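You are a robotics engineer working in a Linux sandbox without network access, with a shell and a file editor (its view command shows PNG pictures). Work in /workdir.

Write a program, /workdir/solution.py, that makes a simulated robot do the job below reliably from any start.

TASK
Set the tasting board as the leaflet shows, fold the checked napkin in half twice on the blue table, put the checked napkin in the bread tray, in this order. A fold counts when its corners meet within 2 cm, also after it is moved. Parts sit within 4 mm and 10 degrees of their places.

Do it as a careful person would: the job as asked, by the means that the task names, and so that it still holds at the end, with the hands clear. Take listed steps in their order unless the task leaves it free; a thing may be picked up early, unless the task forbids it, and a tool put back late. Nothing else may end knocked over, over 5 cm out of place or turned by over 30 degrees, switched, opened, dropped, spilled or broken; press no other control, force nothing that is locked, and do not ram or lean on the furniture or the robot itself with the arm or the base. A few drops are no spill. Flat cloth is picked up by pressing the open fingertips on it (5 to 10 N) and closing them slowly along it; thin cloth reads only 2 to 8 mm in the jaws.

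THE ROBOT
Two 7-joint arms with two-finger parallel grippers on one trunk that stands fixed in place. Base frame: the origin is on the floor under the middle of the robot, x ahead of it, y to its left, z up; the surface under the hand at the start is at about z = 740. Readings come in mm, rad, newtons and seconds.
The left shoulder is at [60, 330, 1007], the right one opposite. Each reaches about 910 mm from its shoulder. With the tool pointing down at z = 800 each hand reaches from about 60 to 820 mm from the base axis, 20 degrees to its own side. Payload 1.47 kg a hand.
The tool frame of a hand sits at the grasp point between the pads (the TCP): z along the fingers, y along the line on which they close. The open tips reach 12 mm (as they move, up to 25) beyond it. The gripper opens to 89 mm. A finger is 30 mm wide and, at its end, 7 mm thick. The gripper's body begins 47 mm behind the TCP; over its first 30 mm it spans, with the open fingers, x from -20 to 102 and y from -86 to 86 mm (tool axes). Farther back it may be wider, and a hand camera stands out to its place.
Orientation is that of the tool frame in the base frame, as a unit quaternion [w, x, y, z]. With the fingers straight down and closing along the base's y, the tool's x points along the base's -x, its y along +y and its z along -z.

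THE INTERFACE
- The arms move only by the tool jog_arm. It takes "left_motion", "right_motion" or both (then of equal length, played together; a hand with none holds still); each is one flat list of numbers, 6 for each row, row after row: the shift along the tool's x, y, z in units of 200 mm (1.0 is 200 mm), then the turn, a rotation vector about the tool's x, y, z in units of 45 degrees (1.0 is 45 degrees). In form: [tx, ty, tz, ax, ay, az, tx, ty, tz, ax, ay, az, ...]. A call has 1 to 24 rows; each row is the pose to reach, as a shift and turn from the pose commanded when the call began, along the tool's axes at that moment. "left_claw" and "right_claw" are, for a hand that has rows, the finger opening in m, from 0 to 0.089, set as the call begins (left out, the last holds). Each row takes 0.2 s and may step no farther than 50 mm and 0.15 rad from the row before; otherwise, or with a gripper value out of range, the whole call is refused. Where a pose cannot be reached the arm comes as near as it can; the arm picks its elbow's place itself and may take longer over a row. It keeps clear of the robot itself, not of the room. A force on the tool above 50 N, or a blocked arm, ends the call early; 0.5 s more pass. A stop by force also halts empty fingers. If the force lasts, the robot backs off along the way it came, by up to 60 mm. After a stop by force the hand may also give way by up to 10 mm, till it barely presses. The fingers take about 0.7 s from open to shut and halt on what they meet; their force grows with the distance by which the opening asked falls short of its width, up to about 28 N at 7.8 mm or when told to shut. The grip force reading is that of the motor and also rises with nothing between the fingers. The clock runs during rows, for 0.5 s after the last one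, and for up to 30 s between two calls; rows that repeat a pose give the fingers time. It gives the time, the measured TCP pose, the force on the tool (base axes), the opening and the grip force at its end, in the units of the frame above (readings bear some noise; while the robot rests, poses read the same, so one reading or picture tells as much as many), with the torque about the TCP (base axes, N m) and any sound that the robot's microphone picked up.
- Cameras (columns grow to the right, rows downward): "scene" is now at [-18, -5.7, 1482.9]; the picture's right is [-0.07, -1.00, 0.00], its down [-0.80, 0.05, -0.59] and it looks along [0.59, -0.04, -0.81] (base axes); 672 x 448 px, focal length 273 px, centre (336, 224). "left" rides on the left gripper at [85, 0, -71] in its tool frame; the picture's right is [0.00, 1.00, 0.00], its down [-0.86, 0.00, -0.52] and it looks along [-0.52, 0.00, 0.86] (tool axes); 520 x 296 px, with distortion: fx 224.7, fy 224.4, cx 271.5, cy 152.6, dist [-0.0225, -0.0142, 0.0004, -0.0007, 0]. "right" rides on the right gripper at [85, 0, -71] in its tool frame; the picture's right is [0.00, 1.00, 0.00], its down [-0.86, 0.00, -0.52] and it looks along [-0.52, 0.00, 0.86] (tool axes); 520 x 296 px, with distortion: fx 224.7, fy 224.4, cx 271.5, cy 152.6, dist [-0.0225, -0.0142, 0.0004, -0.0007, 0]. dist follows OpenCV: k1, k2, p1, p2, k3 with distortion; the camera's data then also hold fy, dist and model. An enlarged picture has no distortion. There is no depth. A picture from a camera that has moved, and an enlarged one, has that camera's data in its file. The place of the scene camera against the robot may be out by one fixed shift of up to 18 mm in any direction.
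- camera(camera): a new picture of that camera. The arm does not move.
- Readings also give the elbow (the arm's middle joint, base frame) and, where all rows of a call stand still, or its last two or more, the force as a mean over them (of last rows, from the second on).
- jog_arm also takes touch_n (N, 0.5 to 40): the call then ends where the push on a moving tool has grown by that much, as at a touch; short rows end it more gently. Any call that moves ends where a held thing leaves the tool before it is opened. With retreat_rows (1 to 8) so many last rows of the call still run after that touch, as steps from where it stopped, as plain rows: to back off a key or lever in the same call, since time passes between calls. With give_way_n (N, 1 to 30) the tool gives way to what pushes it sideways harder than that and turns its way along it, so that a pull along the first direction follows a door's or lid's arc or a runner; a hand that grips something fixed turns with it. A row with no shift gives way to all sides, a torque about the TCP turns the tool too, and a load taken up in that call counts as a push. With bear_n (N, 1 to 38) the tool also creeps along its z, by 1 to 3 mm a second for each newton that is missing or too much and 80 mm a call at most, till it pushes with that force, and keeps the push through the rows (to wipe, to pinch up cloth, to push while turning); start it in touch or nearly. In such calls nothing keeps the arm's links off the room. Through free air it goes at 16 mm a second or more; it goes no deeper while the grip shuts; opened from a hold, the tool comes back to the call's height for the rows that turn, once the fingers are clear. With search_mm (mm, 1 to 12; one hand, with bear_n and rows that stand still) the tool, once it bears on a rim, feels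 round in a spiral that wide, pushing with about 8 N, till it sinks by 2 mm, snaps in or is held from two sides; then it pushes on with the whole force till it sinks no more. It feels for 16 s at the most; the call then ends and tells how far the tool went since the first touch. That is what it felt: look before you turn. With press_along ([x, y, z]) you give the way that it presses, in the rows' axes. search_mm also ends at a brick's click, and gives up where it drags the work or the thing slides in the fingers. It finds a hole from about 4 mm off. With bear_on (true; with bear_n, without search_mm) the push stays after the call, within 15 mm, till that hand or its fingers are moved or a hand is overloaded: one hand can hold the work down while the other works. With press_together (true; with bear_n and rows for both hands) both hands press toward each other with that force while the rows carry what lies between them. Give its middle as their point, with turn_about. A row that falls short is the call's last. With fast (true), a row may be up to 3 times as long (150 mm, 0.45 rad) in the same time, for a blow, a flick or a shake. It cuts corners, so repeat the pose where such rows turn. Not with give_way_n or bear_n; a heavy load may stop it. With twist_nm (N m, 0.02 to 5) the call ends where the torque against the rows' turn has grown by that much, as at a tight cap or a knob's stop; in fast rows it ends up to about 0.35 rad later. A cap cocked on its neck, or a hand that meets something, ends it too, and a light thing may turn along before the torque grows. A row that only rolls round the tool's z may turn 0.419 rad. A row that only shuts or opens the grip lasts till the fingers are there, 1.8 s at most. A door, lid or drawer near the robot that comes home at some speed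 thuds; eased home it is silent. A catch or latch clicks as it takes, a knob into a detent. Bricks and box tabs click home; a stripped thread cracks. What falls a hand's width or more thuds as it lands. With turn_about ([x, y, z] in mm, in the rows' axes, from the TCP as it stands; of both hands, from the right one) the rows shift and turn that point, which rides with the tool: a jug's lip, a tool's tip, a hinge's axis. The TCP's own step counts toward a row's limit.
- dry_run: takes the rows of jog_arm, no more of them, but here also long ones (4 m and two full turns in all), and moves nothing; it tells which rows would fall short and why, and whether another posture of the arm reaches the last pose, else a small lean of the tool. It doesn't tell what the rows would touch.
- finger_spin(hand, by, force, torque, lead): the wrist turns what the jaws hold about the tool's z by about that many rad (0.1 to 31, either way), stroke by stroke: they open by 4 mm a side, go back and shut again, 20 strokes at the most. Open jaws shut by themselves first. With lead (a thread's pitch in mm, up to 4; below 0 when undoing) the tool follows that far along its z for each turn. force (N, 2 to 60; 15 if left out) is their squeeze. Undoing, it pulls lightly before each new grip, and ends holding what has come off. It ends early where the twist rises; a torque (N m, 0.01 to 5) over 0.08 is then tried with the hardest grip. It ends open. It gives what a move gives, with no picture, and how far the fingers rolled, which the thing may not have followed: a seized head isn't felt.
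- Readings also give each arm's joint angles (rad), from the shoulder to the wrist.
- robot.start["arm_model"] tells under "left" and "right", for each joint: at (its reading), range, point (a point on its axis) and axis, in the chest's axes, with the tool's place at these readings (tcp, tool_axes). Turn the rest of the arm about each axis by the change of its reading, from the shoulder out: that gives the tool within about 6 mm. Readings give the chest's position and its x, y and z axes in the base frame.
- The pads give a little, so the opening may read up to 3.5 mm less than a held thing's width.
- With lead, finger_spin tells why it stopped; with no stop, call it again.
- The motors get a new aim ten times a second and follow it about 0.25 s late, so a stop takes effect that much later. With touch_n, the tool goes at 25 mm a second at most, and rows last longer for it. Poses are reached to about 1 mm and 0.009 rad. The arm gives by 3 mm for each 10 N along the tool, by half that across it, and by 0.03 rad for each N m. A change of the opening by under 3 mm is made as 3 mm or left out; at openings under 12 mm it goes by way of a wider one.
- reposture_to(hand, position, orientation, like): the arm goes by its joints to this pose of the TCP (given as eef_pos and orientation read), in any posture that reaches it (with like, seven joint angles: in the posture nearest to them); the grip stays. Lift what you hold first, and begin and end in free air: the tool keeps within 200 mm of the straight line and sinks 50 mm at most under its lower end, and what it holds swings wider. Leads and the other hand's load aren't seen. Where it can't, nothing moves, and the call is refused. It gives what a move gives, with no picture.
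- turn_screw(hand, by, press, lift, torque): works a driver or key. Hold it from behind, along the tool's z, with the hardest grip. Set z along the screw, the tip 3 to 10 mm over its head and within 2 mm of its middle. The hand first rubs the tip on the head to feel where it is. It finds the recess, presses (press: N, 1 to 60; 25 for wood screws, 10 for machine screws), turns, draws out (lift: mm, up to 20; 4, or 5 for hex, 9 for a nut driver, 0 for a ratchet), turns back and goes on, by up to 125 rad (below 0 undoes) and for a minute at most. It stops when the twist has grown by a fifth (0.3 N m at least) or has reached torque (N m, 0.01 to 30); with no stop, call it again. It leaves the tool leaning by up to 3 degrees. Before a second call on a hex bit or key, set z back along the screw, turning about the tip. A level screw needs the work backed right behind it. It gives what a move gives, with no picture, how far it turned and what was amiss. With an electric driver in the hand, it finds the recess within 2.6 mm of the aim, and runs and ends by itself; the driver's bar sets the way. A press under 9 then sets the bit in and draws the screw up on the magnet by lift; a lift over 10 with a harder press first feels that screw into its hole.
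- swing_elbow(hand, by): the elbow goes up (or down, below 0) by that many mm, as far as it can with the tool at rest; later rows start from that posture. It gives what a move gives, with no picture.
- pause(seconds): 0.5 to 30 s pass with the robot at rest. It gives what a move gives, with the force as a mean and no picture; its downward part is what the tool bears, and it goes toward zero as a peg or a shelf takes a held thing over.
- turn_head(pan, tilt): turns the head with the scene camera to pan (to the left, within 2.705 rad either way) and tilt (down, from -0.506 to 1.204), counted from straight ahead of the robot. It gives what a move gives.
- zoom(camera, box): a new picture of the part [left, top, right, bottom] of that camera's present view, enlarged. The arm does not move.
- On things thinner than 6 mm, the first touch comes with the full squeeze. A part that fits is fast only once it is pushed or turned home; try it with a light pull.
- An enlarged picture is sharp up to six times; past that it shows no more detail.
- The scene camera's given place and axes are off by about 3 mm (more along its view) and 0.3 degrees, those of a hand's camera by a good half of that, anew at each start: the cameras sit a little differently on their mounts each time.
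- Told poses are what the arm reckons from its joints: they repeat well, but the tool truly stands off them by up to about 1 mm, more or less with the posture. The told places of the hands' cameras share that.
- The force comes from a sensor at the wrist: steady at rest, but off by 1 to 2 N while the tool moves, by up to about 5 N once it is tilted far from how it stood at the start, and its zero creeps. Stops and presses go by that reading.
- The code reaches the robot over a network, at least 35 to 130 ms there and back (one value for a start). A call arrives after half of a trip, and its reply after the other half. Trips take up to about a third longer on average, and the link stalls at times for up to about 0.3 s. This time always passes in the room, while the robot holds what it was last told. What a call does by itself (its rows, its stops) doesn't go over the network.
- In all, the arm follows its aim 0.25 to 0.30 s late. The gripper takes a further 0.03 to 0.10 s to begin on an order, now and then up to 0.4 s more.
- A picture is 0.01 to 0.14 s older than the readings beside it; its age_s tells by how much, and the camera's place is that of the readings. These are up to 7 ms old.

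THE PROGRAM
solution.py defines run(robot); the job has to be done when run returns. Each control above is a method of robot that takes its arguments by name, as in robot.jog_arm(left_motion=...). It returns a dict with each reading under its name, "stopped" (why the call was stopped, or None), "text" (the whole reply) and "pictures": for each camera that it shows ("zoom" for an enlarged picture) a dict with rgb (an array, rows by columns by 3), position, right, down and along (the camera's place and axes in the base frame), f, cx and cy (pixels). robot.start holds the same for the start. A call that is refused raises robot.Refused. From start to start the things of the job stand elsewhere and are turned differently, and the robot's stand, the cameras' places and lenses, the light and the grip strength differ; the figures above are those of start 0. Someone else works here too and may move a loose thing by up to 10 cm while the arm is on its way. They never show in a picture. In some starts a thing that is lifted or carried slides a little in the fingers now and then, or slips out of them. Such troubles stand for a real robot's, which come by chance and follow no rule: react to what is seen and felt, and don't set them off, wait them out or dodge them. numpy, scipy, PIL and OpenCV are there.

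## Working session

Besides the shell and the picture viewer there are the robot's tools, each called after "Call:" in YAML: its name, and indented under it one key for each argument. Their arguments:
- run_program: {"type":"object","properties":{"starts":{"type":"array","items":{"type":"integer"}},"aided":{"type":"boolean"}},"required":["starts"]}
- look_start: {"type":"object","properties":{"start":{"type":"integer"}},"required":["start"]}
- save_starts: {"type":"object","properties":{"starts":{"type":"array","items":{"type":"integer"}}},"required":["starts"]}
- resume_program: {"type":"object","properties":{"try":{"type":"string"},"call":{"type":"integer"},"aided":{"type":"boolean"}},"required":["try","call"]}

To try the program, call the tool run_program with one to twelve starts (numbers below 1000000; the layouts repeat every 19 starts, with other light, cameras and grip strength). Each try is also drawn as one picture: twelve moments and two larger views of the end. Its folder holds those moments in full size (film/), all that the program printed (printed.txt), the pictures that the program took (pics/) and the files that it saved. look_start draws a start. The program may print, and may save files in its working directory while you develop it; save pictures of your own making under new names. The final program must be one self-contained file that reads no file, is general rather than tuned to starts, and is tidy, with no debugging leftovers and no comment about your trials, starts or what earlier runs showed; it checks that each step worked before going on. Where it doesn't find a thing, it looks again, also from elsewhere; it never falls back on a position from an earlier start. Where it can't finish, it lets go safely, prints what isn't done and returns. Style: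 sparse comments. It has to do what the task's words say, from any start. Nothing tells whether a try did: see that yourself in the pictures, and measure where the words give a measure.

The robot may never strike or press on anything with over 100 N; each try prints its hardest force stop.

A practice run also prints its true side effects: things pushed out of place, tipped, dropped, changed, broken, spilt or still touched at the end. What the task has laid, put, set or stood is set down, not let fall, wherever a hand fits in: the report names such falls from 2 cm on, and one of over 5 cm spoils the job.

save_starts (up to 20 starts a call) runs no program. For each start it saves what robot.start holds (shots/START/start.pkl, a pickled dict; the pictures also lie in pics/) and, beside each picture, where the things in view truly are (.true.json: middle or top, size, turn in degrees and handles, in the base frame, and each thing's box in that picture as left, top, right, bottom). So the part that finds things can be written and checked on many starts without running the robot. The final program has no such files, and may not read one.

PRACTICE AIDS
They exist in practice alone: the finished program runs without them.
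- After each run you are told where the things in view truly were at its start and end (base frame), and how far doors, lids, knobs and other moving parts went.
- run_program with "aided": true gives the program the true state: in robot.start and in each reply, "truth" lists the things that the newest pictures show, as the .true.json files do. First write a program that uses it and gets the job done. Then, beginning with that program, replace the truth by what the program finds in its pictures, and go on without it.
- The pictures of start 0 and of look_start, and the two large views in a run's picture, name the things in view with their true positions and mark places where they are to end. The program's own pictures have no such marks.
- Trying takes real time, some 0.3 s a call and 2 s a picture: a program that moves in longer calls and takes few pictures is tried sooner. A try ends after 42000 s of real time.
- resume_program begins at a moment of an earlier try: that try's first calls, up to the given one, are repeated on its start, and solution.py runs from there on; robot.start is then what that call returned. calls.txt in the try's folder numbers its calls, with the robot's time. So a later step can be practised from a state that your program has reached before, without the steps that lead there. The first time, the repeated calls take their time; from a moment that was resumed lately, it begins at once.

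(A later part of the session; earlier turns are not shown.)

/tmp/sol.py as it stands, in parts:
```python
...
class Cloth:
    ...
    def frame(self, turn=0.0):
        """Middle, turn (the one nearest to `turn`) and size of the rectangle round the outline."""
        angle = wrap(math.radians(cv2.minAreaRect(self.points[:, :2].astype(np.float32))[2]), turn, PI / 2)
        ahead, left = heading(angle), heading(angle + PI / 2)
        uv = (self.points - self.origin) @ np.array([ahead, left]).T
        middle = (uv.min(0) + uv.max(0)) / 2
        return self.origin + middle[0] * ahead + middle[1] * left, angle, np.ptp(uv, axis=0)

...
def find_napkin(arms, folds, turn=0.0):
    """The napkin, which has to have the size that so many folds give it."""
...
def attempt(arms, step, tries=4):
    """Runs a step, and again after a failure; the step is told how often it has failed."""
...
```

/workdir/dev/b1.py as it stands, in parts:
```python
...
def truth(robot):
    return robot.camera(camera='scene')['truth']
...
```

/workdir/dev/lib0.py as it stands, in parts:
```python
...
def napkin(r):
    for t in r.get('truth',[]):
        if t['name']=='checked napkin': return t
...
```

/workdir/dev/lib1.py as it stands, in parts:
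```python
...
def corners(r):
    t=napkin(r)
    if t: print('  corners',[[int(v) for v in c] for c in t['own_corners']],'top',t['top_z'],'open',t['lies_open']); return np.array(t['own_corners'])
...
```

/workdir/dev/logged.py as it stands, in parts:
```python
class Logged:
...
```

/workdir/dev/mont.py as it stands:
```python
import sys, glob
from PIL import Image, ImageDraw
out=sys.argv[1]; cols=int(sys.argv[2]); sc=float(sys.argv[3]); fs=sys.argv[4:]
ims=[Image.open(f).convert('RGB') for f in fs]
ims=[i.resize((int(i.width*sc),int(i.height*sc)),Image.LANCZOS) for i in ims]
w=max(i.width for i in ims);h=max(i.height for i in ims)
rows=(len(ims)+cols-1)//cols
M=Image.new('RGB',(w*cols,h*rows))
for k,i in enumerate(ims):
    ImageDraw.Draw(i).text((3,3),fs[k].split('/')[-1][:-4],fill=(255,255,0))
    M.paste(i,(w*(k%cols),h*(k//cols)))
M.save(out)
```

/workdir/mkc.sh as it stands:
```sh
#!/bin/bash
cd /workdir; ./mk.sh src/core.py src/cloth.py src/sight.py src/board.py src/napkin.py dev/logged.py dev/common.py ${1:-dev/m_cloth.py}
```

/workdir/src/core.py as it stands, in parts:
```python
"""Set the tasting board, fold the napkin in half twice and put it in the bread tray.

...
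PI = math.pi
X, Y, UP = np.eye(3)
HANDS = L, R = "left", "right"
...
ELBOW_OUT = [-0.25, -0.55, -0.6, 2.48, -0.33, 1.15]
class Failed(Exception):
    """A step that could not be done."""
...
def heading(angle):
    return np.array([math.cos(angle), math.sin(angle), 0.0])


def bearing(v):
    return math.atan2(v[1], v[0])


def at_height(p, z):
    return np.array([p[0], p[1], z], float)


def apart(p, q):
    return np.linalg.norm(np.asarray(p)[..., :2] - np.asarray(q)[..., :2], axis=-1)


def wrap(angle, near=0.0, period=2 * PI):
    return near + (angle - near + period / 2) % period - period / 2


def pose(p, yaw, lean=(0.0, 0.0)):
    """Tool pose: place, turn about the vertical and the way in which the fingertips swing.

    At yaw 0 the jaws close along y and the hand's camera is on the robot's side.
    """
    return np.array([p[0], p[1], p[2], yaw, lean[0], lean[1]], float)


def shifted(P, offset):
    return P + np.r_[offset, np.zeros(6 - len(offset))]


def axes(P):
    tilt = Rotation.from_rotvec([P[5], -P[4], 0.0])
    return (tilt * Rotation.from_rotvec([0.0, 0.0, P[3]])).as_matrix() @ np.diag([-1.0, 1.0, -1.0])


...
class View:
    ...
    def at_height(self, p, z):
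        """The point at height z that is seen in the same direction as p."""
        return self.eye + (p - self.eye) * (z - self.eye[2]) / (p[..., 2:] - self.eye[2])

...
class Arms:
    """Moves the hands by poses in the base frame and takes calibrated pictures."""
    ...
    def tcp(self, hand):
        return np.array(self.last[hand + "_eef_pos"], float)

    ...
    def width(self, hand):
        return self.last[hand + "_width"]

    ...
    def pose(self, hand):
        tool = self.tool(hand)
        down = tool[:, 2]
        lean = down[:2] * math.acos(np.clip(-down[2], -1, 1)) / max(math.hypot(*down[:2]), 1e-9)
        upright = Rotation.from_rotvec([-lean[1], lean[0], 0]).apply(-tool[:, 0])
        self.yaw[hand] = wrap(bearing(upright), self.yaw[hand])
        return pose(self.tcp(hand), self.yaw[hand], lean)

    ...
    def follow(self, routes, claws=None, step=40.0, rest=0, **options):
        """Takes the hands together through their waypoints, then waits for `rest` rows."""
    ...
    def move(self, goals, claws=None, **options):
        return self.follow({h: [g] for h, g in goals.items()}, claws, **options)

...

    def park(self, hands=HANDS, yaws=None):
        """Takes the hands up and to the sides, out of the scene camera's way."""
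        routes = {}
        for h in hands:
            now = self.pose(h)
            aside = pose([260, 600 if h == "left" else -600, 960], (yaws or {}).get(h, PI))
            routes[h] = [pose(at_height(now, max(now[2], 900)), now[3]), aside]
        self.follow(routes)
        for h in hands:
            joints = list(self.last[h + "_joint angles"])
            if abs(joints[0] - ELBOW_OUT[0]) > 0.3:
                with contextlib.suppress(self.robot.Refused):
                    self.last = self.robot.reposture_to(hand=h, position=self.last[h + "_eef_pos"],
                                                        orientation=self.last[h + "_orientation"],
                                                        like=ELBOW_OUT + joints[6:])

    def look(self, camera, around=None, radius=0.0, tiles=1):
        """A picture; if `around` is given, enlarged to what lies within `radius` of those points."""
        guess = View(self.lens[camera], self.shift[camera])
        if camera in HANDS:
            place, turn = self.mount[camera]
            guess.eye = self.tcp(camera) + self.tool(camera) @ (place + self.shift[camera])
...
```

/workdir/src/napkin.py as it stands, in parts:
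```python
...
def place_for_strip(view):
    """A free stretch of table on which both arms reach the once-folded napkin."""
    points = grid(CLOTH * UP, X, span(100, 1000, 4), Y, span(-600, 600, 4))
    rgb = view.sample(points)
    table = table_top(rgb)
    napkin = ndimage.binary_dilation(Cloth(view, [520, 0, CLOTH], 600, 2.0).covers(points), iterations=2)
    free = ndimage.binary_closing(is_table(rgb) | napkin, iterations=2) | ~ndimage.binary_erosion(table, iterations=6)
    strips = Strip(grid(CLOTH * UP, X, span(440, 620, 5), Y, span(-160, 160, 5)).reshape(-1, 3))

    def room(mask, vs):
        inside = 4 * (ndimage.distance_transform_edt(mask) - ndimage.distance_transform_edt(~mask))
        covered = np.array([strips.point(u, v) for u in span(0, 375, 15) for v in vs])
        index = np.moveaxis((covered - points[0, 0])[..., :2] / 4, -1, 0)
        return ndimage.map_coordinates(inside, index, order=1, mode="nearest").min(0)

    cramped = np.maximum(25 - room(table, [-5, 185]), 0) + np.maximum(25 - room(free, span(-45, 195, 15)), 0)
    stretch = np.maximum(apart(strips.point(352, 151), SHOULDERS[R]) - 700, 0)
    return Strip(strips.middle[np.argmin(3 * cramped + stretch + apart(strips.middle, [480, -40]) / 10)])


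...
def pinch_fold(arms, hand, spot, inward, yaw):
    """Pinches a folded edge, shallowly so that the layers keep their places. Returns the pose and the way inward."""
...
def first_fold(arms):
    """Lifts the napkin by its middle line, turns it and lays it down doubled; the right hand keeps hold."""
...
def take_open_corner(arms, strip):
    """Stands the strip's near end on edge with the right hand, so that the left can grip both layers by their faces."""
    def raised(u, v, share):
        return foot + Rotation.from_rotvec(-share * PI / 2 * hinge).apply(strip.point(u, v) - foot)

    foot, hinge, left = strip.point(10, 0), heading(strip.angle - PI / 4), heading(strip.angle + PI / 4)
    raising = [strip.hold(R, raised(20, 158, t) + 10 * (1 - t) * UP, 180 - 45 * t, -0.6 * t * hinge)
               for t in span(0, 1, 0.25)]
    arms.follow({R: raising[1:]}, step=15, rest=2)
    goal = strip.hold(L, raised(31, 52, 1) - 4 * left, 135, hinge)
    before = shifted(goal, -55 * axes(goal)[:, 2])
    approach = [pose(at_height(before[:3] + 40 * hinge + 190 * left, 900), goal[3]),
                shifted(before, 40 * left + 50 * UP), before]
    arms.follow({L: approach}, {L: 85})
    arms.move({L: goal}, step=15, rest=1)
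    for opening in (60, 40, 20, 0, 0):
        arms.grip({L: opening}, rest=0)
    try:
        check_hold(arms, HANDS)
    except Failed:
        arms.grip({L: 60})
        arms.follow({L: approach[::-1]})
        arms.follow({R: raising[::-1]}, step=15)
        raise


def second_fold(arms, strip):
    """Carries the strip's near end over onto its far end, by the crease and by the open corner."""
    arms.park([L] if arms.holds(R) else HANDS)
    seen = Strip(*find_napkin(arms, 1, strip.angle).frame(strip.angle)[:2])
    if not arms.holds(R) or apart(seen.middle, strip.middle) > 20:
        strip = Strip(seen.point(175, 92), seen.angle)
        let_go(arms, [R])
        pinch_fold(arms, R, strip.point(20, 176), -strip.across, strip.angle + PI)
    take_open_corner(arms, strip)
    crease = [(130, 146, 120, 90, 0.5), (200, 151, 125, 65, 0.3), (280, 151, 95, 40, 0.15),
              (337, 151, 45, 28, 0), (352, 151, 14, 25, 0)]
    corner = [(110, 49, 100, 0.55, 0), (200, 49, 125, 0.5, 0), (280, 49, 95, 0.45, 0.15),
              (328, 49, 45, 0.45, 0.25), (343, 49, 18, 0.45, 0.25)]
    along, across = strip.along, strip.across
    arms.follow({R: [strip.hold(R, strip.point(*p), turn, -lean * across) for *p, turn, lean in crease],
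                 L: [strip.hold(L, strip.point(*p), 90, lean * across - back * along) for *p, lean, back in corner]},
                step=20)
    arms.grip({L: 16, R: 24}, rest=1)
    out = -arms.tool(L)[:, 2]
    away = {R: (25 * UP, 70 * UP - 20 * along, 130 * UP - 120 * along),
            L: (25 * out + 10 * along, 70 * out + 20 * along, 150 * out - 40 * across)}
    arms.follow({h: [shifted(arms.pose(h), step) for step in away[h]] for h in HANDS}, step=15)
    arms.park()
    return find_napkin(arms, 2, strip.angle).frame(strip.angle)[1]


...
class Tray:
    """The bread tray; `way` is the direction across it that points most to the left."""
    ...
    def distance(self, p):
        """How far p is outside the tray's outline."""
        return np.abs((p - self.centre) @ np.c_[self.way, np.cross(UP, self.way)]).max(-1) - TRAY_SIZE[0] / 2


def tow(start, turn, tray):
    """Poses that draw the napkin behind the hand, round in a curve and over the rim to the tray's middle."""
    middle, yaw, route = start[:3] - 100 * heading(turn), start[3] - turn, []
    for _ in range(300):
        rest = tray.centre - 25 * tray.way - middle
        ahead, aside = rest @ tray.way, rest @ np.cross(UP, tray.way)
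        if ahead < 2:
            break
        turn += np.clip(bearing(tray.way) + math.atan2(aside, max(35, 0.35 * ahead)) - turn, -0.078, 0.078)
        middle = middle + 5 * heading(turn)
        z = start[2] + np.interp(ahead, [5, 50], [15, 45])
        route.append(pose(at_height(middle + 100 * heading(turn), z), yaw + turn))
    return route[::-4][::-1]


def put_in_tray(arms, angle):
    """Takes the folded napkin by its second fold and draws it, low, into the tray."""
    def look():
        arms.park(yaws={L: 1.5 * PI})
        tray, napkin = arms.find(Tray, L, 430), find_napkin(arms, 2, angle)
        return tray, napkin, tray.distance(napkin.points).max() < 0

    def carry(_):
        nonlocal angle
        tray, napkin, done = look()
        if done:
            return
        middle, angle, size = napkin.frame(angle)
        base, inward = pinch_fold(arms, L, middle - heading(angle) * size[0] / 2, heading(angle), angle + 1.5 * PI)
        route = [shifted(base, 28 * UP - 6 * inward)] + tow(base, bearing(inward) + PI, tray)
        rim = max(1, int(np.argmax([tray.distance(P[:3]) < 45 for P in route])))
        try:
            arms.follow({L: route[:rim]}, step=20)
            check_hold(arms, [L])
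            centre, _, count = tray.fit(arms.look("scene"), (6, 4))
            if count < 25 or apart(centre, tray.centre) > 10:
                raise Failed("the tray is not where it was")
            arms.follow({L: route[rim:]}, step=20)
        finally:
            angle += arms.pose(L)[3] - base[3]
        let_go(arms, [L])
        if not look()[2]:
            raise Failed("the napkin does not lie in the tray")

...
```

```bash
cd /workdir && python3 dev/mont.py pics/m.png 3 0.8 runs/087_start12/pics/{005_zoom,009_left,012_right}.png; cat dev/off.py; ls runs/087_start12 runs/087_start12/pics | head -50
```

```text
import sys,json,glob,math,numpy as np,cv2
sys.path.insert(0,'/workdir/dev')
def use(*fs):
    g=sys._getframe(1).f_globals
    for f in fs: exec(compile(open(f'/workdir/src/{f}.py').read(),f,'exec'),g)
    globals().update({k:v for k,v in g.items() if k[0]!='_'})
def pic(f):
    j=json.load(open(f[:-4]+'.json')); j['rgb']=cv2.imread(f)[...,::-1].copy(); return j
def zooms(run): return sorted(glob.glob(f'/workdir/runs/{run}/pics/*zoom.png'))
def view(f,cam,shift=0.0):
    v=View(pic(f),shift); v.rgb*=colour_gain(pic(f.rsplit('/',1)[0]+f'/000_{cam}.png')['rgb']); return v
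def show(ims,cols=None,name='m'):
    ims=[np.clip(i,0,255).astype(np.uint8) for i in ims]; ims=[np.dstack([i]*3) if i.ndim==2 else i for i in ims]
    cols=cols or len(ims); h=max(i.shape[0] for i in ims); w=max(i.shape[1] for i in ims); M=np.zeros((h*-(-len(ims)//cols),w*cols,3),np.uint8)
    for k,i in enumerate(ims): M[h*(k//cols):h*(k//cols)+i.shape[0],w*(k%cols):w*(k%cols)+i.shape[1]]=i
    cv2.imwrite(f'/workdir/pics/{name}.png',M[...,::-1])
MOUNT=np.array([[0,1,0],[-0.857,0,-0.516],[-0.516,0,0.857]])
def tool_of(v): 
    u,_,w=np.linalg.svd(v.axes.T@MOUNT); return u@w
def hand_view(f,shift):
    v=view(f,'right'); R=tool_of(v); tcp=v.eye-R@[85,0,-71]; v.eye=v.eye+R@shift; return v,tcp,R
def mosaics(run):
    Z=[f for f in zooms(run) if pic(f)['position'][2]>1400]; out=[]; i=0
    while i+3<len(Z):
        P=[pic(f) for f in Z[i:i+4]]
        if len({p['f'] for p in P})==1 and abs(P[0]['cx']-P[1]['cx']-672)<3:
            v=View(dict(P[0],rgb=np.vstack([np.hstack([P[0]['rgb'],P[1]['rgb']]),np.hstack([P[2]['rgb'],P[3]['rgb']])]))); v.rgb*=colour_gain(pic(f'/workdir/runs/{run}/pics/000_scene.png')['rgb']); v.name=Z[i][-12:-9]; out.append(v); i+=4
        else: i+=1
    return out
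class Fake:
    def __init__(s,v): s.v=v
    def park(s,*a,**k): pass
    def look(s,*a,**k): return s.v
runs/087_start12:
calls.txt
film
film.png
log.txt
pics
printed.txt
solution.py

runs/087_start12/pics:
000_left.json
000_left.png
000_right.json
000_right.png
000_scene.json
000_scene.png
004_scene.json
004_scene.png
005_zoom.json
005_zoom.png
006_scene.json
006_scene.png
008_zoom.json
008_zoom.png
009_left.json
009_left.png
011_zoom.json
011_zoom.png
012_right.json
012_right.png
```

View /workdir/pics/m.png

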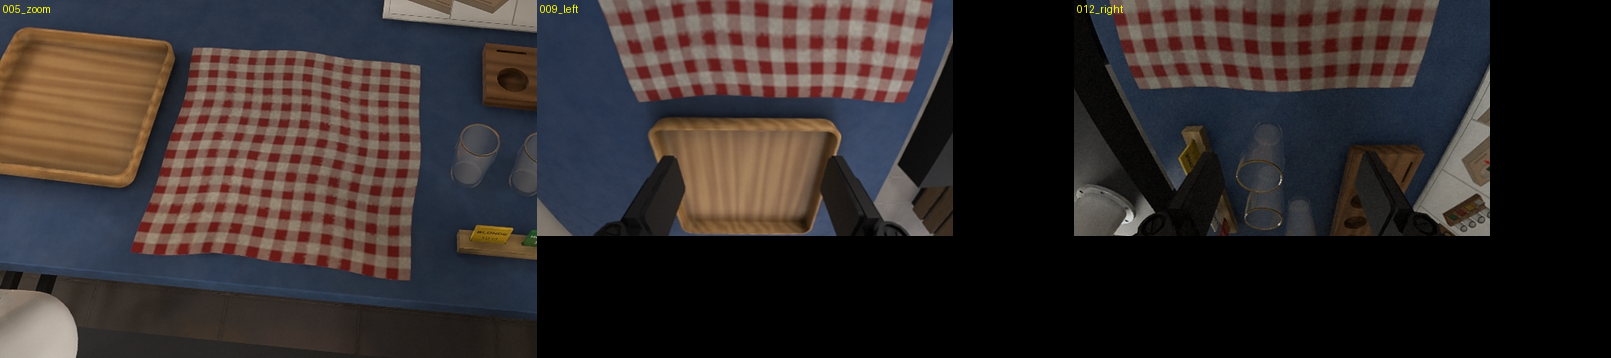

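```bash
cd /workdir && python3 - <<'EOF'
import re
s=open('src/napkin.py').read()
a=s.index('def tow('); b=s.index('def put_in_tray')
s=s[:a]+'''def tow(start, turn, tray):
    """Poses that draw the napkin behind the hand, round in a curve and over the rim, and square it in the tray."""
    middle, yaw, route = start[:3] - 105 * heading(turn), start[3] - turn, []
    way = heading(bearing(tray.way) + 0.25)
    for _ in range(300):
        ahead, aside = (tray.centre - middle) @ way, (tray.centre - middle) @ np.cross(UP, way)
        if ahead < 2:
            break
        steer = math.atan2(aside, max(35, 0.35 * ahead)) if ahead > 35 else 0.35
        turn += np.clip(bearing(way) + steer - turn, -0.078, 0.078)
        middle = middle + 5 * heading(turn)
        hand = middle + 105 * heading(turn)
        lift = min(np.interp(ahead, [5, 50], [15, 55]), np.interp(tray.distance(hand), [45, 90], [55, 20]))
        route.append(pose(at_height(hand, start[2] + lift), yaw + turn))
    return route[::-4][::-1]


'''+s[b:]
s=s.replace("""        base, inward = pinch_fold(arms, L, middle - heading(angle) * size[0] / 2, heading(angle), angle + 1.5 * PI)
        route = [shifted(base, 28 * UP - 6 * inward)] + tow(base, bearing(inward) + PI, tray)
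""","""        spot = middle - heading(angle) * size[0] / 2 + heading(angle - PI / 2) * (size[1] / 2 - 33)
        base, inward = pinch_fold(arms, L, spot, heading(angle), angle + 1.5 * PI)
        route = tow(base, bearing(inward) + PI + 0.5, tray)
""").replace('"""Takes the folded napkin by its second fold and draws it, low, into the tray."""','"""Takes the folded napkin near the corner where its folds meet and draws it, low, into the tray."""')
s=s.replace("count < 25 or","count < 12 or").replace("(328, 49, 45, 0.45, 0.25), (343, 49, 18","(331, 49, 45, 0.45, 0.25), (346, 49, 18")
s=s.replace("- 700, 0)","- 760, 0)").replace("apart(strips.middle, [480, -40]) / 10","apart(strips.middle, [530, -60]) / 5")
s=s.replace("""    arms.follow({L: approach}, {L: 85})
    arms.move({L: goal}, step=15, rest=1)
""","""    arms.follow({L: approach[:2]}, {L: 85})
    arms.last = arms.robot.swing_elbow(hand=L, by=300)
    arms.move({L: before})
    arms.move({L: goal}, step=15, rest=1)
""")
open('src/napkin.py','w').write(s)

s=open('src/core.py').read()
a=s.index('    def park('); b=s.index('    def look(')
s=s[:a]+'''    def park(self, hands=HANDS, yaws=None):
        """Takes the hands up and to the sides, out of the scene camera's way."""
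        routes = {}
        for h in hands:
            now = self.pose(h)
            aside = pose([260, 600 if h == L else -600, 960], (yaws or {}).get(h, PI))
            routes[h] = [pose(at_height(now, max(now[2], 900)), now[3]), aside]
        with contextlib.suppress(Failed):
            self.follow(routes)
        for h, (_, aside) in routes.items():
            if abs(self.last[h + "_joint angles"][0] - ELBOW_OUT[0]) > 0.3 or apart(self.tcp(h), aside) > 12:
                roll = (aside[3] - PI) * (1 if h == L else -1) - 0.64
                with contextlib.suppress(self.robot.Refused):
                    self.last = self.robot.reposture_to(
                        hand=h, position=aside[:3].tolist(), like=ELBOW_OUT + [float(roll)],
                        orientation=np.roll(Rotation.from_matrix(axes(aside)).as_quat(), 1).tolist())
            if apart(self.tcp(h), aside) > 12:
                raise Failed(f"the {h} arm does not get out of the way")
            self.yaw[h] = aside[3]

'''+s[b:]
open('src/core.py','w').write(s)
EOF
cat > dev/m_cloth.py <<'EOF'


def spread(robot,tag,a):
    C=corners(robot)[[1,2,0,3]]; d=heading(a); c=np.cross(d,UP); I=lambda v:np.round(v).astype(int).tolist(); D=C[:3]-C[3]
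    print(tag,f"{I(D@d)}{I(D@c)}".replace(' ',''),'=',round(max(np.linalg.norm(p-q) for p in C for q in C)),end=' ')
_ch=check_hold
def check_hold(arms,hands):
    print(*[arms.width(h) for h in hands],end=' ')
    if list(hands)==[L]: arms.look(L)
    _ch(arms,hands)
def run(robot):
    robot=Logged(robot); arms=Arms(robot)
    try:
        arms.park(yaws={L: PI / 2, R: 1.5 * PI})
        t=truth(robot,'bread tray'); arms.shift['scene']=at_height(np.array(t.get('top') or t['centre'])-Tray(arms.look('scene')).centre,0)
        strip=attempt(arms, lambda _: first_fold(arms)); print(strip.middle[:2],end=' ')
        a=attempt(arms, lambda _: second_fold(arms, strip), 3); spread(robot,'FOLD',a); print()
        put_in_tray(arms,a); tray=Tray(arms.look('scene')); n=find_napkin(arms,2); m,b,s=n.frame(-PI/2); spread(robot,'TRAY',b)
        print('turn',round(math.degrees(wrap(b-bearing(tray.way),0,PI/2))),'out',round(tray.distance(n.points).max()),(m-tray.centre)[:2].round())
    except (Failed,robot.Refused) as e: print('FAILED',e)
EOF
./mkc.sh
```

```text
(no output)
```

Call:
run_program:
  starts: [1,3,12,13,14,2,7,9]
  aided: true

```text
start 1: the program ran to its end; ended at 129 s after 83 calls; force stops 0; side effects: none; picture: runs/097_start1/film.png
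truly, at the start (base frame, mm): beer tasting board middle [581.0, -243.0, 751.0], turned -89.0 degrees; tasting glass middle [434.0, -136.0, 784.0], turned -58.0 degrees; wheat beer card middle [270.0, -308.0, 770.0], turned -90.0 degrees; tasting glass middle [343.0, -161.0, 784.0], turned 49.0 degrees; pale beer card middle [270.0, -176.0, 770.0], turned -90.0 degrees; tasting glass middle [436.0, -263.0, 784.0], turned 97.0 degrees; amber beer card middle [270.0, -374.0, 770.0], turned -90.0 degrees; tasting glass middle [471.0, -399.0, 784.0], turned -46.0 degrees; hoppy beer card middle [270.0, -242.0, 770.0], turned -90.0 degrees; checked napkin middle [396.0, 107.0, 740.0], its own corners [[216.0, 299.0, 741.0], [207.0, -63.0, 741.0], [567.0, -79.0, 741.0], [576.0, 284.0, 741.0]], 100% lying open; blue table top [545.0, 70.0, 740.0], turned -90.0 degrees; bread tray top [434.0, 472.0, 745.0], turned -92.0 degrees; leaflet middle [784.0, -199.0, 873.0], turned -92.0 degrees; bread tray middle [434.0, 472.0, 755.0], turned -92.0 degrees
truly, at the end (base frame, mm): beer tasting board middle [581.0, -243.0, 751.0], turned -89.0 degrees; tasting glass middle [434.0, -137.0, 784.0], turned -58.0 degrees; wheat beer card middle [270.0, -308.0, 770.0], turned -90.0 degrees; tasting glass middle [343.0, -161.0, 784.0], turned 49.0 degrees; pale beer card middle [270.0, -176.0, 770.0], turned -90.0 degrees; tasting glass middle [436.0, -263.0, 784.0], turned 97.0 degrees; amber beer card middle [270.0, -374.0, 770.0], turned -90.0 degrees; tasting glass middle [471.0, -399.0, 784.0], turned -46.0 degrees; hoppy beer card middle [270.0, -242.0, 770.0], turned -90.0 degrees; checked napkin middle [419.0, 483.0, 748.0], its own corners [[487.0, 375.0, 747.0], [485.0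, 378.0, 748.0], [491.0, 388.0, 752.0], [486.0, 388.0, 746.0]], 26% lying open; blue table top [545.0, 70.0, 740.0], turned -90.0 degrees; bread tray top [434.0, 472.0, 745.0], turned -92.0 degrees; bread tray middle [434.0, 472.0, 755.0], turned -92.0 degrees
2.1 2.1 [440.  75.] 2.1 2.1 FOLD [7,7,13][-3,-9,-5] = 14 
10.1 3.5 TRAY [10,-1,13][-1,-5,-3] = 14 turn -8 out 5 [-38.  15.]

start 3: the program ran to its end; ended at 162 s after 98 calls; force stops 0; side effects: none; picture: runs/097_start3/film.png
truly, at the start (base frame, mm): beer tasting board middle [560.0, -363.0, 751.0], turned 84.0 degrees; tasting glass middle [421.0, -231.0, 784.0], turned -117.0 degrees; wheat beer card middle [320.0, -408.0, 770.0], turned -90.0 degrees; tasting glass middle [411.0, -433.0, 784.0], turned 49.0 degrees; pale beer card middle [320.0, -276.0, 770.0], turned -90.0 degrees; tasting glass middle [495.0, -581.0, 784.0], turned -148.0 degrees; amber beer card middle [320.0, -474.0, 770.0], turned -90.0 degrees; tasting glass middle [243.0, -188.0, 784.0], turned 128.0 degrees; hoppy beer card middle [320.0, -342.0, 770.0], turned -90.0 degrees; checked napkin middle [515.0, -3.0, 740.0], its own corners [[330.0, 184.0, 741.0], [331.0, -179.0, 741.0], [691.0, -184.0, 741.0], [690.0, 179.0, 741.0]], 100% lying open; blue table top [595.0, -30.0, 740.0], turned -90.0 degrees; bread tray top [434.0, 385.0, 745.0], turned -77.0 degrees; bread tray middle [434.0, 385.0, 755.0], turned -77.0 degrees; leaflet middle [802.0, -252.0, 873.0], turned -92.0 degrees
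truly, at the end (base frame, mm): beer tasting board middle [560.0, -363.0, 751.0], turned 84.0 degrees; tasting glass middle [421.0, -231.0, 784.0], turned -117.0 degrees; wheat beer card middle [320.0, -408.0, 770.0], turned -90.0 degrees; tasting glass middle [411.0, -433.0, 784.0], turned 49.0 degrees; pale beer card middle [320.0, -276.0, 770.0], turned -90.0 degrees; tasting glass middle [495.0, -581.0, 784.0], turned -148.0 degrees; amber beer card middle [320.0, -474.0, 770.0], turned -90.0 degrees; tasting glass middle [243.0, -188.0, 784.0], turned 128.0 degrees; hoppy beer card middle [320.0, -342.0, 770.0], turned -90.0 degrees; checked napkin middle [273.0, 611.0, 762.0], its own corners [[306.0, 528.0, 741.0], [329.0, 594.0, 740.0], [257.0, 616.0, 741.0], [221.0, 584.0, 715.0]], 18% lying open; blue table top [595.0, -30.0, 740.0], turned -90.0 degrees; bread tray top [434.0, 385.0, 745.0], turned -77.0 degrees; bread tray middle [434.0, 385.0, 755.0], turned -77.0 degrees; domed lid middle [480.0, 835.0, 748.0], turned -90.0 degrees; strawberry tiramisu cup middle [480.0, 925.0, 770.0], turned -50.0 degrees; domed lid middle [570.0, 835.0, 748.0], turned -90.0 degrees
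2.5 2.2 [540.  -5.] 2.5 2.2 FOLD [13,10,11][5,-1,-3] = 14 
0.7 the napkin is not in the fingers; trying again
the napkin is not in sight; trying again
the napkin is not in sight; trying again
FAILED the napkin is not in sight

start 12: the program ran to its end; ended at 134 s after 83 calls; force stops 0; side effects: none; picture: runs/097_start12/film.png
truly, at the start (base frame, mm): beer tasting board middle [602.0, -334.0, 751.0], turned 88.0 degrees; tasting glass middle [427.0, -155.0, 784.0], turned 2.0 degrees; wheat beer card middle [320.0, -308.0, 770.0], turned -90.0 degrees; tasting glass middle [471.0, -327.0, 784.0], turned 115.0 degrees; pale beer card middle [320.0, -176.0, 770.0], turned -90.0 degrees; tasting glass middle [422.0, -235.0, 784.0], turned -71.0 degrees; amber beer card middle [320.0, -374.0, 770.0], turned -90.0 degrees; tasting glass middle [437.0, -491.0, 784.0], turned 147.0 degrees; hoppy beer card middle [320.0, -242.0, 770.0], turned -90.0 degrees; checked napkin middle [449.0, 94.0, 740.0], its own corners [[266.0, 283.0, 741.0], [263.0, -79.0, 741.0], [623.0, -89.0, 741.0], [626.0, 274.0, 741.0]], 100% lying open; blue table top [595.0, 70.0, 740.0], turned -90.0 degrees; bread tray top [488.0, 428.0, 745.0], turned -92.0 degrees
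truly, at the end (base frame, mm): beer tasting board middle [602.0, -334.0, 751.0], turned 88.0 degrees; tasting glass middle [434.0, -162.0, 784.0], turned 4.0 degrees; wheat beer card middle [320.0, -308.0, 770.0], turned -90.0 degrees; tasting glass middle [471.0, -327.0, 784.0], turned 115.0 degrees; pale beer card middle [320.0, -176.0, 770.0], turned -90.0 degrees; tasting glass middle [422.0, -235.0, 784.0], turned -71.0 degrees; amber beer card middle [320.0, -374.0, 770.0], turned -90.0 degrees; tasting glass middle [437.0, -491.0, 784.0], turned 147.0 degrees; hoppy beer card middle [320.0, -242.0, 770.0], turned -90.0 degrees; checked napkin middle [482.0, 430.0, 748.0], its own corners [[569.0, 333.0, 747.0], [557.0, 335.0, 748.0], [563.0, 350.0, 752.0], [569.0, 345.0, 746.0]], 27% lying open; blue table top [595.0, 70.0, 740.0], turned -90.0 degrees; bread tray top [488.0, 428.0, 745.0], turned -92.0 degrees; bread tray middle [488.0, 428.0, 755.0], turned -92.0 degrees
2.0 2.0 [440.  50.] 2.4 2.0 FOLD [12,8,11][7,-3,-4] = 14 
2.0 2.0 TRAY [11,-5,12][11,6,-1] = 19 turn -2 out -27 [-3.  6.]

start 13: the program ran to its end; ended at 134 s after 84 calls; force stops 0; side effects: none; picture: runs/097_start13/film.png
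truly, at the start (base frame, mm): beer tasting board middle [720.0, -357.0, 751.0], turned 90.0 degrees; tasting glass middle [601.0, -241.0, 784.0], turned 94.0 degrees; wheat beer card middle [420.0, -308.0, 770.0], turned -90.0 degrees; tasting glass middle [556.0, -419.0, 784.0], turned 150.0 degrees; pale beer card middle [420.0, -175.0, 770.0], turned -90.0 degrees; tasting glass middle [369.0, -139.0, 784.0], turned 109.0 degrees; amber beer card middle [420.0, -374.0, 770.0], turned -90.0 degrees; tasting glass middle [541.0, -335.0, 784.0], turned 166.0 degrees; hoppy beer card middle [420.0, -242.0, 770.0], turned -90.0 degrees; checked napkin middle [585.0, 50.0, 740.0], its own corners [[402.0, 240.0, 741.0], [399.0, -123.0, 741.0], [759.0, -133.0, 741.0], [762.0, 230.0, 741.0]], 100% lying open; blue table top [695.0, 70.0, 740.0], turned -90.0 degrees; bread tray top [612.0, 435.0, 745.0], turned -103.0 degrees
truly, at the end (base frame, mm): beer tasting board middle [720.0, -357.0, 751.0], turned 90.0 degrees; tasting glass middle [601.0, -241.0, 784.0], turned 94.0 degrees; wheat beer card middle [420.0, -308.0, 770.0], turned -90.0 degrees; tasting glass middle [556.0, -419.0, 784.0], turned 150.0 degrees; pale beer card middle [420.0, -175.0, 770.0], turned -90.0 degrees; tasting glass middle [369.0, -139.0, 784.0], turned 109.0 degrees; amber beer card middle [420.0, -374.0, 770.0], turned -90.0 degrees; tasting glass middle [541.0, -335.0, 784.0], turned 166.0 degrees; hoppy beer card middle [420.0, -242.0, 770.0], turned -90.0 degrees; checked napkin middle [607.0, 437.0, 748.0], its own corners [[668.0, 320.0, 747.0], [653.0, 326.0, 748.0], [657.0, 337.0, 755.0], [671.0, 332.0, 746.0]], 28% lying open; blue table top [695.0, 70.0, 740.0], turned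 -90.0 degrees; bread tray top [612.0, 435.0, 745.0], turned -103.0 degrees; bread tray middle [612.0, 435.0, 755.0], turned -103.0 degrees
2.0 2.0 [535.  50.] 2.3 2.0 FOLD [11,9,11][5,0,-6] = 13 
2.0 2.0 TRAY [12,0,12][15,15,-1] = 22 turn -7 out -19 [-5.  6.]

start 14: the program ran to its end; ended at 128 s after 83 calls; force stops 0; side effects: none; picture: runs/097_start14/film.png
truly, at the start (base frame, mm): beer tasting board middle [657.0, -221.0, 751.0], turned -80.0 degrees; tasting glass middle [494.0, -111.0, 784.0], turned 54.0 degrees; wheat beer card middle [370.0, -258.0, 770.0], turned -90.0 degrees; tasting glass middle [312.0, -174.0, 784.0], turned -94.0 degrees; pale beer card middle [370.0, -125.0, 770.0], turned -90.0 degrees; tasting glass middle [333.0, -453.0, 784.0], turned 179.0 degrees; amber beer card middle [370.0, -324.0, 770.0], turned -90.0 degrees; tasting glass middle [489.0, -415.0, 784.0], turned -59.0 degrees; hoppy beer card middle [370.0, -192.0, 770.0], turned -90.0 degrees; checked napkin middle [507.0, 146.0, 740.0], its own corners [[312.0, 323.0, 741.0], [333.0, -39.0, 741.0], [693.0, -25.0, 741.0], [671.0, 338.0, 741.0]], 100% lying open; blue table top [645.0, 120.0, 740.0], turned -90.0 degrees; bread tray top [541.0, 522.0, 745.0], turned -97.0 degrees
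truly, at the end (base frame, mm): beer tasting board middle [657.0, -221.0, 751.0], turned -80.0 degrees; tasting glass middle [494.0, -111.0, 784.0], turned 54.0 degrees; wheat beer card middle [370.0, -258.0, 770.0], turned -90.0 degrees; tasting glass middle [312.0, -174.0, 784.0], turned -94.0 degrees; pale beer card middle [370.0, -125.0, 770.0], turned -90.0 degrees; tasting glass middle [333.0, -453.0, 784.0], turned 179.0 degrees; amber beer card middle [370.0, -324.0, 770.0], turned -90.0 degrees; tasting glass middle [489.0, -415.0, 784.0], turned -59.0 degrees; hoppy beer card middle [370.0, -192.0, 770.0], turned -90.0 degrees; checked napkin middle [533.0, 525.0, 748.0], its own corners [[597.0, 417.0, 747.0], [598.0, 422.0, 748.0], [604.0, 428.0, 752.0], [599.0, 428.0, 746.0]], 27% lying open; blue table top [645.0, 120.0, 740.0], turned -90.0 degrees; bread tray top [541.0, 522.0, 745.0], turned -97.0 degrees; bread tray middle [541.0, 522.0, 755.0], turned -97.0 degrees
2.6 2.6 [495.  95.] 1.9 2.6 FOLD [8,7,12][-3,-6,-3] = 13 
2.9 2.9 TRAY [6,-1,11][0,-5,-1] = 14 turn -6 out -14 [-10.  16.]

start 2: the program ran to its end; ended at 163 s after 97 calls; force stops 0; side effects: none; picture: runs/097_start2/film.png
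truly, at the start (base frame, mm): beer tasting board middle [658.0, -468.0, 751.0], turned -83.0 degrees; tasting glass middle [503.0, -350.0, 784.0], turned -160.0 degrees; wheat beer card middle [370.0, -458.0, 770.0], turned -90.0 degrees; tasting glass middle [437.0, -478.0, 784.0], turned 7.0 degrees; pale beer card middle [370.0, -326.0, 770.0], turned -90.0 degrees; tasting glass middle [297.0, -544.0, 784.0], turned 68.0 degrees; amber beer card middle [370.0, -524.0, 770.0], turned -90.0 degrees; tasting glass middle [490.0, -584.0, 784.0], turned -143.0 degrees; hoppy beer card middle [370.0, -392.0, 770.0], turned -90.0 degrees; checked napkin middle [557.0, -44.0, 740.0], its own corners [[376.0, 147.0, 741.0], [369.0, -215.0, 741.0], [729.0, -229.0, 741.0], [735.0, 134.0, 742.0]], 100% lying open; blue table top [645.0, -80.0, 740.0], turned -90.0 degrees; bread tray top [636.0, 301.0, 745.0], turned -116.0 degrees
truly, at the end (base frame, mm): beer tasting board middle [658.0, -468.0, 751.0], turned -83.0 degrees; tasting glass middle [503.0, -350.0, 784.0], turned -160.0 degrees; wheat beer card middle [370.0, -458.0, 770.0], turned -90.0 degrees; tasting glass middle [437.0, -478.0, 784.0], turned 7.0 degrees; pale beer card middle [370.0, -326.0, 770.0], turned -90.0 degrees; tasting glass middle [297.0, -544.0, 784.0], turned 68.0 degrees; amber beer card middle [370.0, -524.0, 770.0], turned -90.0 degrees; tasting glass middle [490.0, -584.0, 784.0], turned -143.0 degrees; hoppy beer card middle [370.0, -392.0, 770.0], turned -90.0 degrees; checked napkin middle [281.0, 610.0, 761.0], its own corners [[321.0, 551.0, 728.0], [332.0, 560.0, 710.0], [257.0, 615.0, 741.0], [249.0, 590.0, 741.0]], 20% lying open; blue table top [645.0, -80.0, 740.0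], turned -90.0 degrees; bread tray top [636.0, 301.0, 745.0], turned -116.0 degrees; domed lid middle [530.0, 785.0, 748.0], turned -90.0 degrees; strawberry tiramisu cup middle [530.0, 875.0, 770.0], turned -50.0 degrees
2.2 2.2 [520. -70.] 2.5 2.2 FOLD [13,9,11][6,-1,-6] = 15 
0.7 the napkin is not in the fingers; trying again
the napkin is not in sight; trying again
the napkin is not in sight; trying again
FAILED the napkin is not in sight

start 7: the program ran to its end; ended at 138 s after 85 calls; force stops 0; side effects: none; picture: runs/097_start7/film.png
truly, at the start (base frame, mm): beer tasting board middle [686.0, -250.0, 751.0], turned -87.0 degrees; tasting glass middle [541.0, -137.0, 784.0], turned 119.0 degrees; wheat beer card middle [370.0, -308.0, 770.0], turned -90.0 degrees; tasting glass middle [467.0, -220.0, 784.0], turned 8.0 degrees; pale beer card middle [370.0, -175.0, 770.0], turned -90.0 degrees; tasting glass middle [556.0, -398.0, 784.0], turned 128.0 degrees; amber beer card middle [370.0, -374.0, 770.0], turned -90.0 degrees; tasting glass middle [412.0, -475.0, 784.0], turned 50.0 degrees; hoppy beer card middle [370.0, -242.0, 770.0], turned -90.0 degrees; checked napkin middle [555.0, 101.0, 740.0], its own corners [[361.0, 279.0, 741.0], [380.0, -83.0, 741.0], [740.0, -71.0, 741.0], [720.0, 292.0, 741.0]], 100% lying open; blue table top [645.0, 70.0, 740.0], turned -90.0 degrees; bread tray top [496.0, 450.0, 745.0], turned -105.0 degrees
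truly, at the end (base frame, mm): beer tasting board middle [686.0, -250.0, 751.0], turned -87.0 degrees; tasting glass middle [541.0, -137.0, 784.0], turned 119.0 degrees; wheat beer card middle [370.0, -308.0, 770.0], turned -90.0 degrees; tasting glass middle [467.0, -220.0, 784.0], turned 8.0 degrees; pale beer card middle [370.0, -175.0, 770.0], turned -90.0 degrees; tasting glass middle [556.0, -398.0, 784.0], turned 128.0 degrees; amber beer card middle [370.0, -374.0, 770.0], turned -90.0 degrees; tasting glass middle [412.0, -475.0, 784.0], turned 50.0 degrees; hoppy beer card middle [370.0, -242.0, 770.0], turned -90.0 degrees; checked napkin middle [502.0, 461.0, 748.0], its own corners [[568.0, 350.0, 747.0], [559.0, 354.0, 748.0], [566.0, 364.0, 754.0], [568.0, 358.0, 746.0]], 27% lying open; blue table top [645.0, 70.0, 740.0], turned -90.0 degrees; bread tray top [496.0, 450.0, 745.0], turned -105.0 degrees; bread tray middle [496.0, 450.0, 755.0], turned -105.0 degrees
2.0 2.0 [505.  25.] 2.0 2.0 FOLD [10,4,12][2,-6,-6] = 13 
3.5 3.5 TRAY [6,-5,8][8,3,-2] = 16 turn 1 out -15 [ 4. 14.]

start 9: the program ran to its end; ended at 131 s after 83 calls; force stops 0; side effects: none; picture: runs/097_start9/film.png
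truly, at the start (base frame, mm): beer tasting board middle [585.0, -340.0, 751.0], turned 85.0 degrees; tasting glass middle [462.0, -175.0, 784.0], turned 168.0 degrees; wheat beer card middle [270.0, -308.0, 770.0], turned -90.0 degrees; tasting glass middle [337.0, -490.0, 784.0], turned -4.0 degrees; pale beer card middle [270.0, -176.0, 770.0], turned -90.0 degrees; tasting glass middle [335.0, -360.0, 784.0], turned 42.0 degrees; amber beer card middle [270.0, -374.0, 770.0], turned -90.0 degrees; tasting glass middle [440.0, -444.0, 784.0], turned 89.0 degrees; hoppy beer card middle [270.0, -242.0, 770.0], turned -90.0 degrees; checked napkin middle [441.0, 81.0, 740.0], its own corners [[286.0, 294.0, 741.0], [233.0, -65.0, 741.0], [588.0, -124.0, 741.0], [641.0, 235.0, 741.0]], 100% lying open; blue table top [545.0, 70.0, 740.0], turned -90.0 degrees; bread tray top [476.0, 452.0, 745.0], turned -82.0 degrees; leaflet middle [770.0, -222.0, 873.0], turned -89.0 degrees
truly, at the end (base frame, mm): beer tasting board middle [585.0, -340.0, 751.0], turned 85.0 degrees; tasting glass middle [462.0, -175.0, 784.0], turned 168.0 degrees; wheat beer card middle [270.0, -308.0, 770.0], turned -90.0 degrees; tasting glass middle [337.0, -490.0, 784.0], turned -4.0 degrees; pale beer card middle [270.0, -176.0, 770.0], turned -90.0 degrees; tasting glass middle [335.0, -360.0, 784.0], turned 42.0 degrees; amber beer card middle [270.0, -374.0, 770.0], turned -90.0 degrees; tasting glass middle [440.0, -444.0, 784.0], turned 89.0 degrees; hoppy beer card middle [270.0, -242.0, 770.0], turned -90.0 degrees; checked napkin middle [466.0, 453.0, 748.0], its own corners [[564.0, 366.0, 747.0], [548.0, 365.0, 748.0], [549.0, 376.0, 754.0], [563.0, 377.0, 746.0]],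 28% lying open; blue table top [545.0, 70.0, 740.0], turned -90.0 degrees; bread tray top [476.0, 452.0, 745.0], turned -82.0 degrees; bread tray middle [476.0, 452.0, 755.0], turned -82.0 degrees
2.2 1.9 [455.  15.] 2.2 1.9 FOLD [12,8,11][10,1,-4] = 16 
2.2 1.9 TRAY [12,1,11][15,14,-1] = 19 turn -7 out -24 [-8.  8.]
```

```bash
cd /workdir; for s in 13 2 12 3 9; do grep -n "pinch_fold" runs/097_start$s/log.txt | head -1 | cut -c1-60; done; grep -A12 "jog_ar pinch_fold<carry" runs/097_start13/log.txt | cut -c1-150;  grep -A10 "jog_ar pinch_fold<carry" runs/097_start2/log.txt | cut -c1-150; python3 dev/mont.py pics/m.png 3 0.9 $(for s in 13 2 14; do ls runs/097_start$s/pics/*left.png | sed -n '4p'; done) $(for s in 13 2 14; do ls runs/097_start$s/pics/*left.png | sed -n '5p'; done)
```

```text
57:57 jog_ar pinch_fold<carry<put_in_tray | l [604.5, 14.5, 
57:57 jog_ar pinch_fold<carry<put_in_tray | l [591.2, -109.8
57:57 jog_ar pinch_fold<carry<put_in_tray | l [509.4, 16.3, 
58:58 jog_ar pinch_fold<carry<put_in_tray | l [612.8, -42.7,
57:57 jog_ar pinch_fold<carry<put_in_tray | l [524.1, -21.2,
57 jog_ar pinch_fold<carry<put_in_tray | l [604.5, 14.5, 832.8] F[0.2, -0.2, 0.0] w29.2
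58 camera look<pinch_fold<carry<put_in_tray
59 jog_ar touch_down<pinch<pinch_fold<carry | l [609.1, 20.7, 778.3] F[-0.1, -0.2, -0.1] w29.2
60 jog_ar touch_down<pinch<pinch_fold<carry | l [609.1, 20.0, 768.0] F[0.0, -0.4, 1.2] w29.2 STOP stopped in row 1 (left hand): the force on the tool 
61 jog_ar pinch<pinch_fold<carry<put_in_tray | l [611.5, 21.9, 767.0] F[-0.9, 1.1, 7.1] w30.0
62 jog_ar pinch<pinch_fold<carry<put_in_tray | l [611.7, 22.5, 767.7] F[0.3, -0.7, 6.5] w19.5
63 jog_ar pinch<pinch_fold<carry<put_in_tray | l [612.9, 26.2, 767.8] F[-0.4, -2.0, 6.4] w12.9
64 jog_ar pinch<pinch_fold<carry<put_in_tray | l [615.9, 29.7, 767.4] F[-1.1, -1.3, 6.2] w2.3
65 jog_ar grip<pinch<pinch_fold<carry | l [615.9, 29.7, 767.4] F[-1.3, -1.4, 6.4] w2.3
66 jog_ar pinch<pinch_fold<carry<put_in_tray | l [615.4, 33.2, 774.0] F[-0.2, -0.5, -0.4] w2.0
67 camera look<check_hold<pinch<pinch_fold
68 jog_ar carry<put_in_tray | l [460.3, 207.9, 788.5] F[-0.1, -0.3, -0.2] w2.0
69 jog_ar carry<put_in_tray | l [541.0, 268.0, 818.1] F[-0.3, -0.3, -0.3] w2.0
57 jog_ar pinch_fold<carry<put_in_tray | l [591.2, -109.8, 831.0] F[0.2, 0.0, 0.2] w29.2
58 camera look<pinch_fold<carry<put_in_tray
59 jog_ar touch_down<pinch<pinch_fold<carry | l [600.5, -98.7, 778.9] F[0.3, -0.1, 0.9] w29.2
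60 jog_ar touch_down<pinch<pinch_fold<carry | l [600.6, -99.0, 769.2] F[0.4, 0.0, 0.3] w29.2 STOP stopped in row 1 (left hand): the force on the tool 
61 jog_ar pinch<pinch_fold<carry<put_in_tray | l [600.9, -100.1, 767.3] F[-0.6, 0.9, 6.4] w29.5
62 jog_ar pinch<pinch_fold<carry<put_in_tray | l [602.6, -97.7, 767.6] F[0.8, -1.5, 6.9] w21.6
63 jog_ar pinch<pinch_fold<carry<put_in_tray | l [604.0, -94.1, 767.8] F[-0.1, -1.9, 7.2] w13.7
64 jog_ar pinch<pinch_fold<carry<put_in_tray | l [606.3, -89.6, 767.4] F[-0.3, -1.1, 7.4] w1.1
65 jog_ar grip<pinch<pinch_fold<carry | l [606.2, -89.6, 767.4] F[-0.1, -1.6, 7.3] w1.1
66 jog_ar pinch<pinch_fold<carry<put_in_tray | l [606.5, -87.1, 774.6] F[0.4, 0.2, 0.0] w0.7
67 camera look<check_hold<pinch<pinch_fold
```

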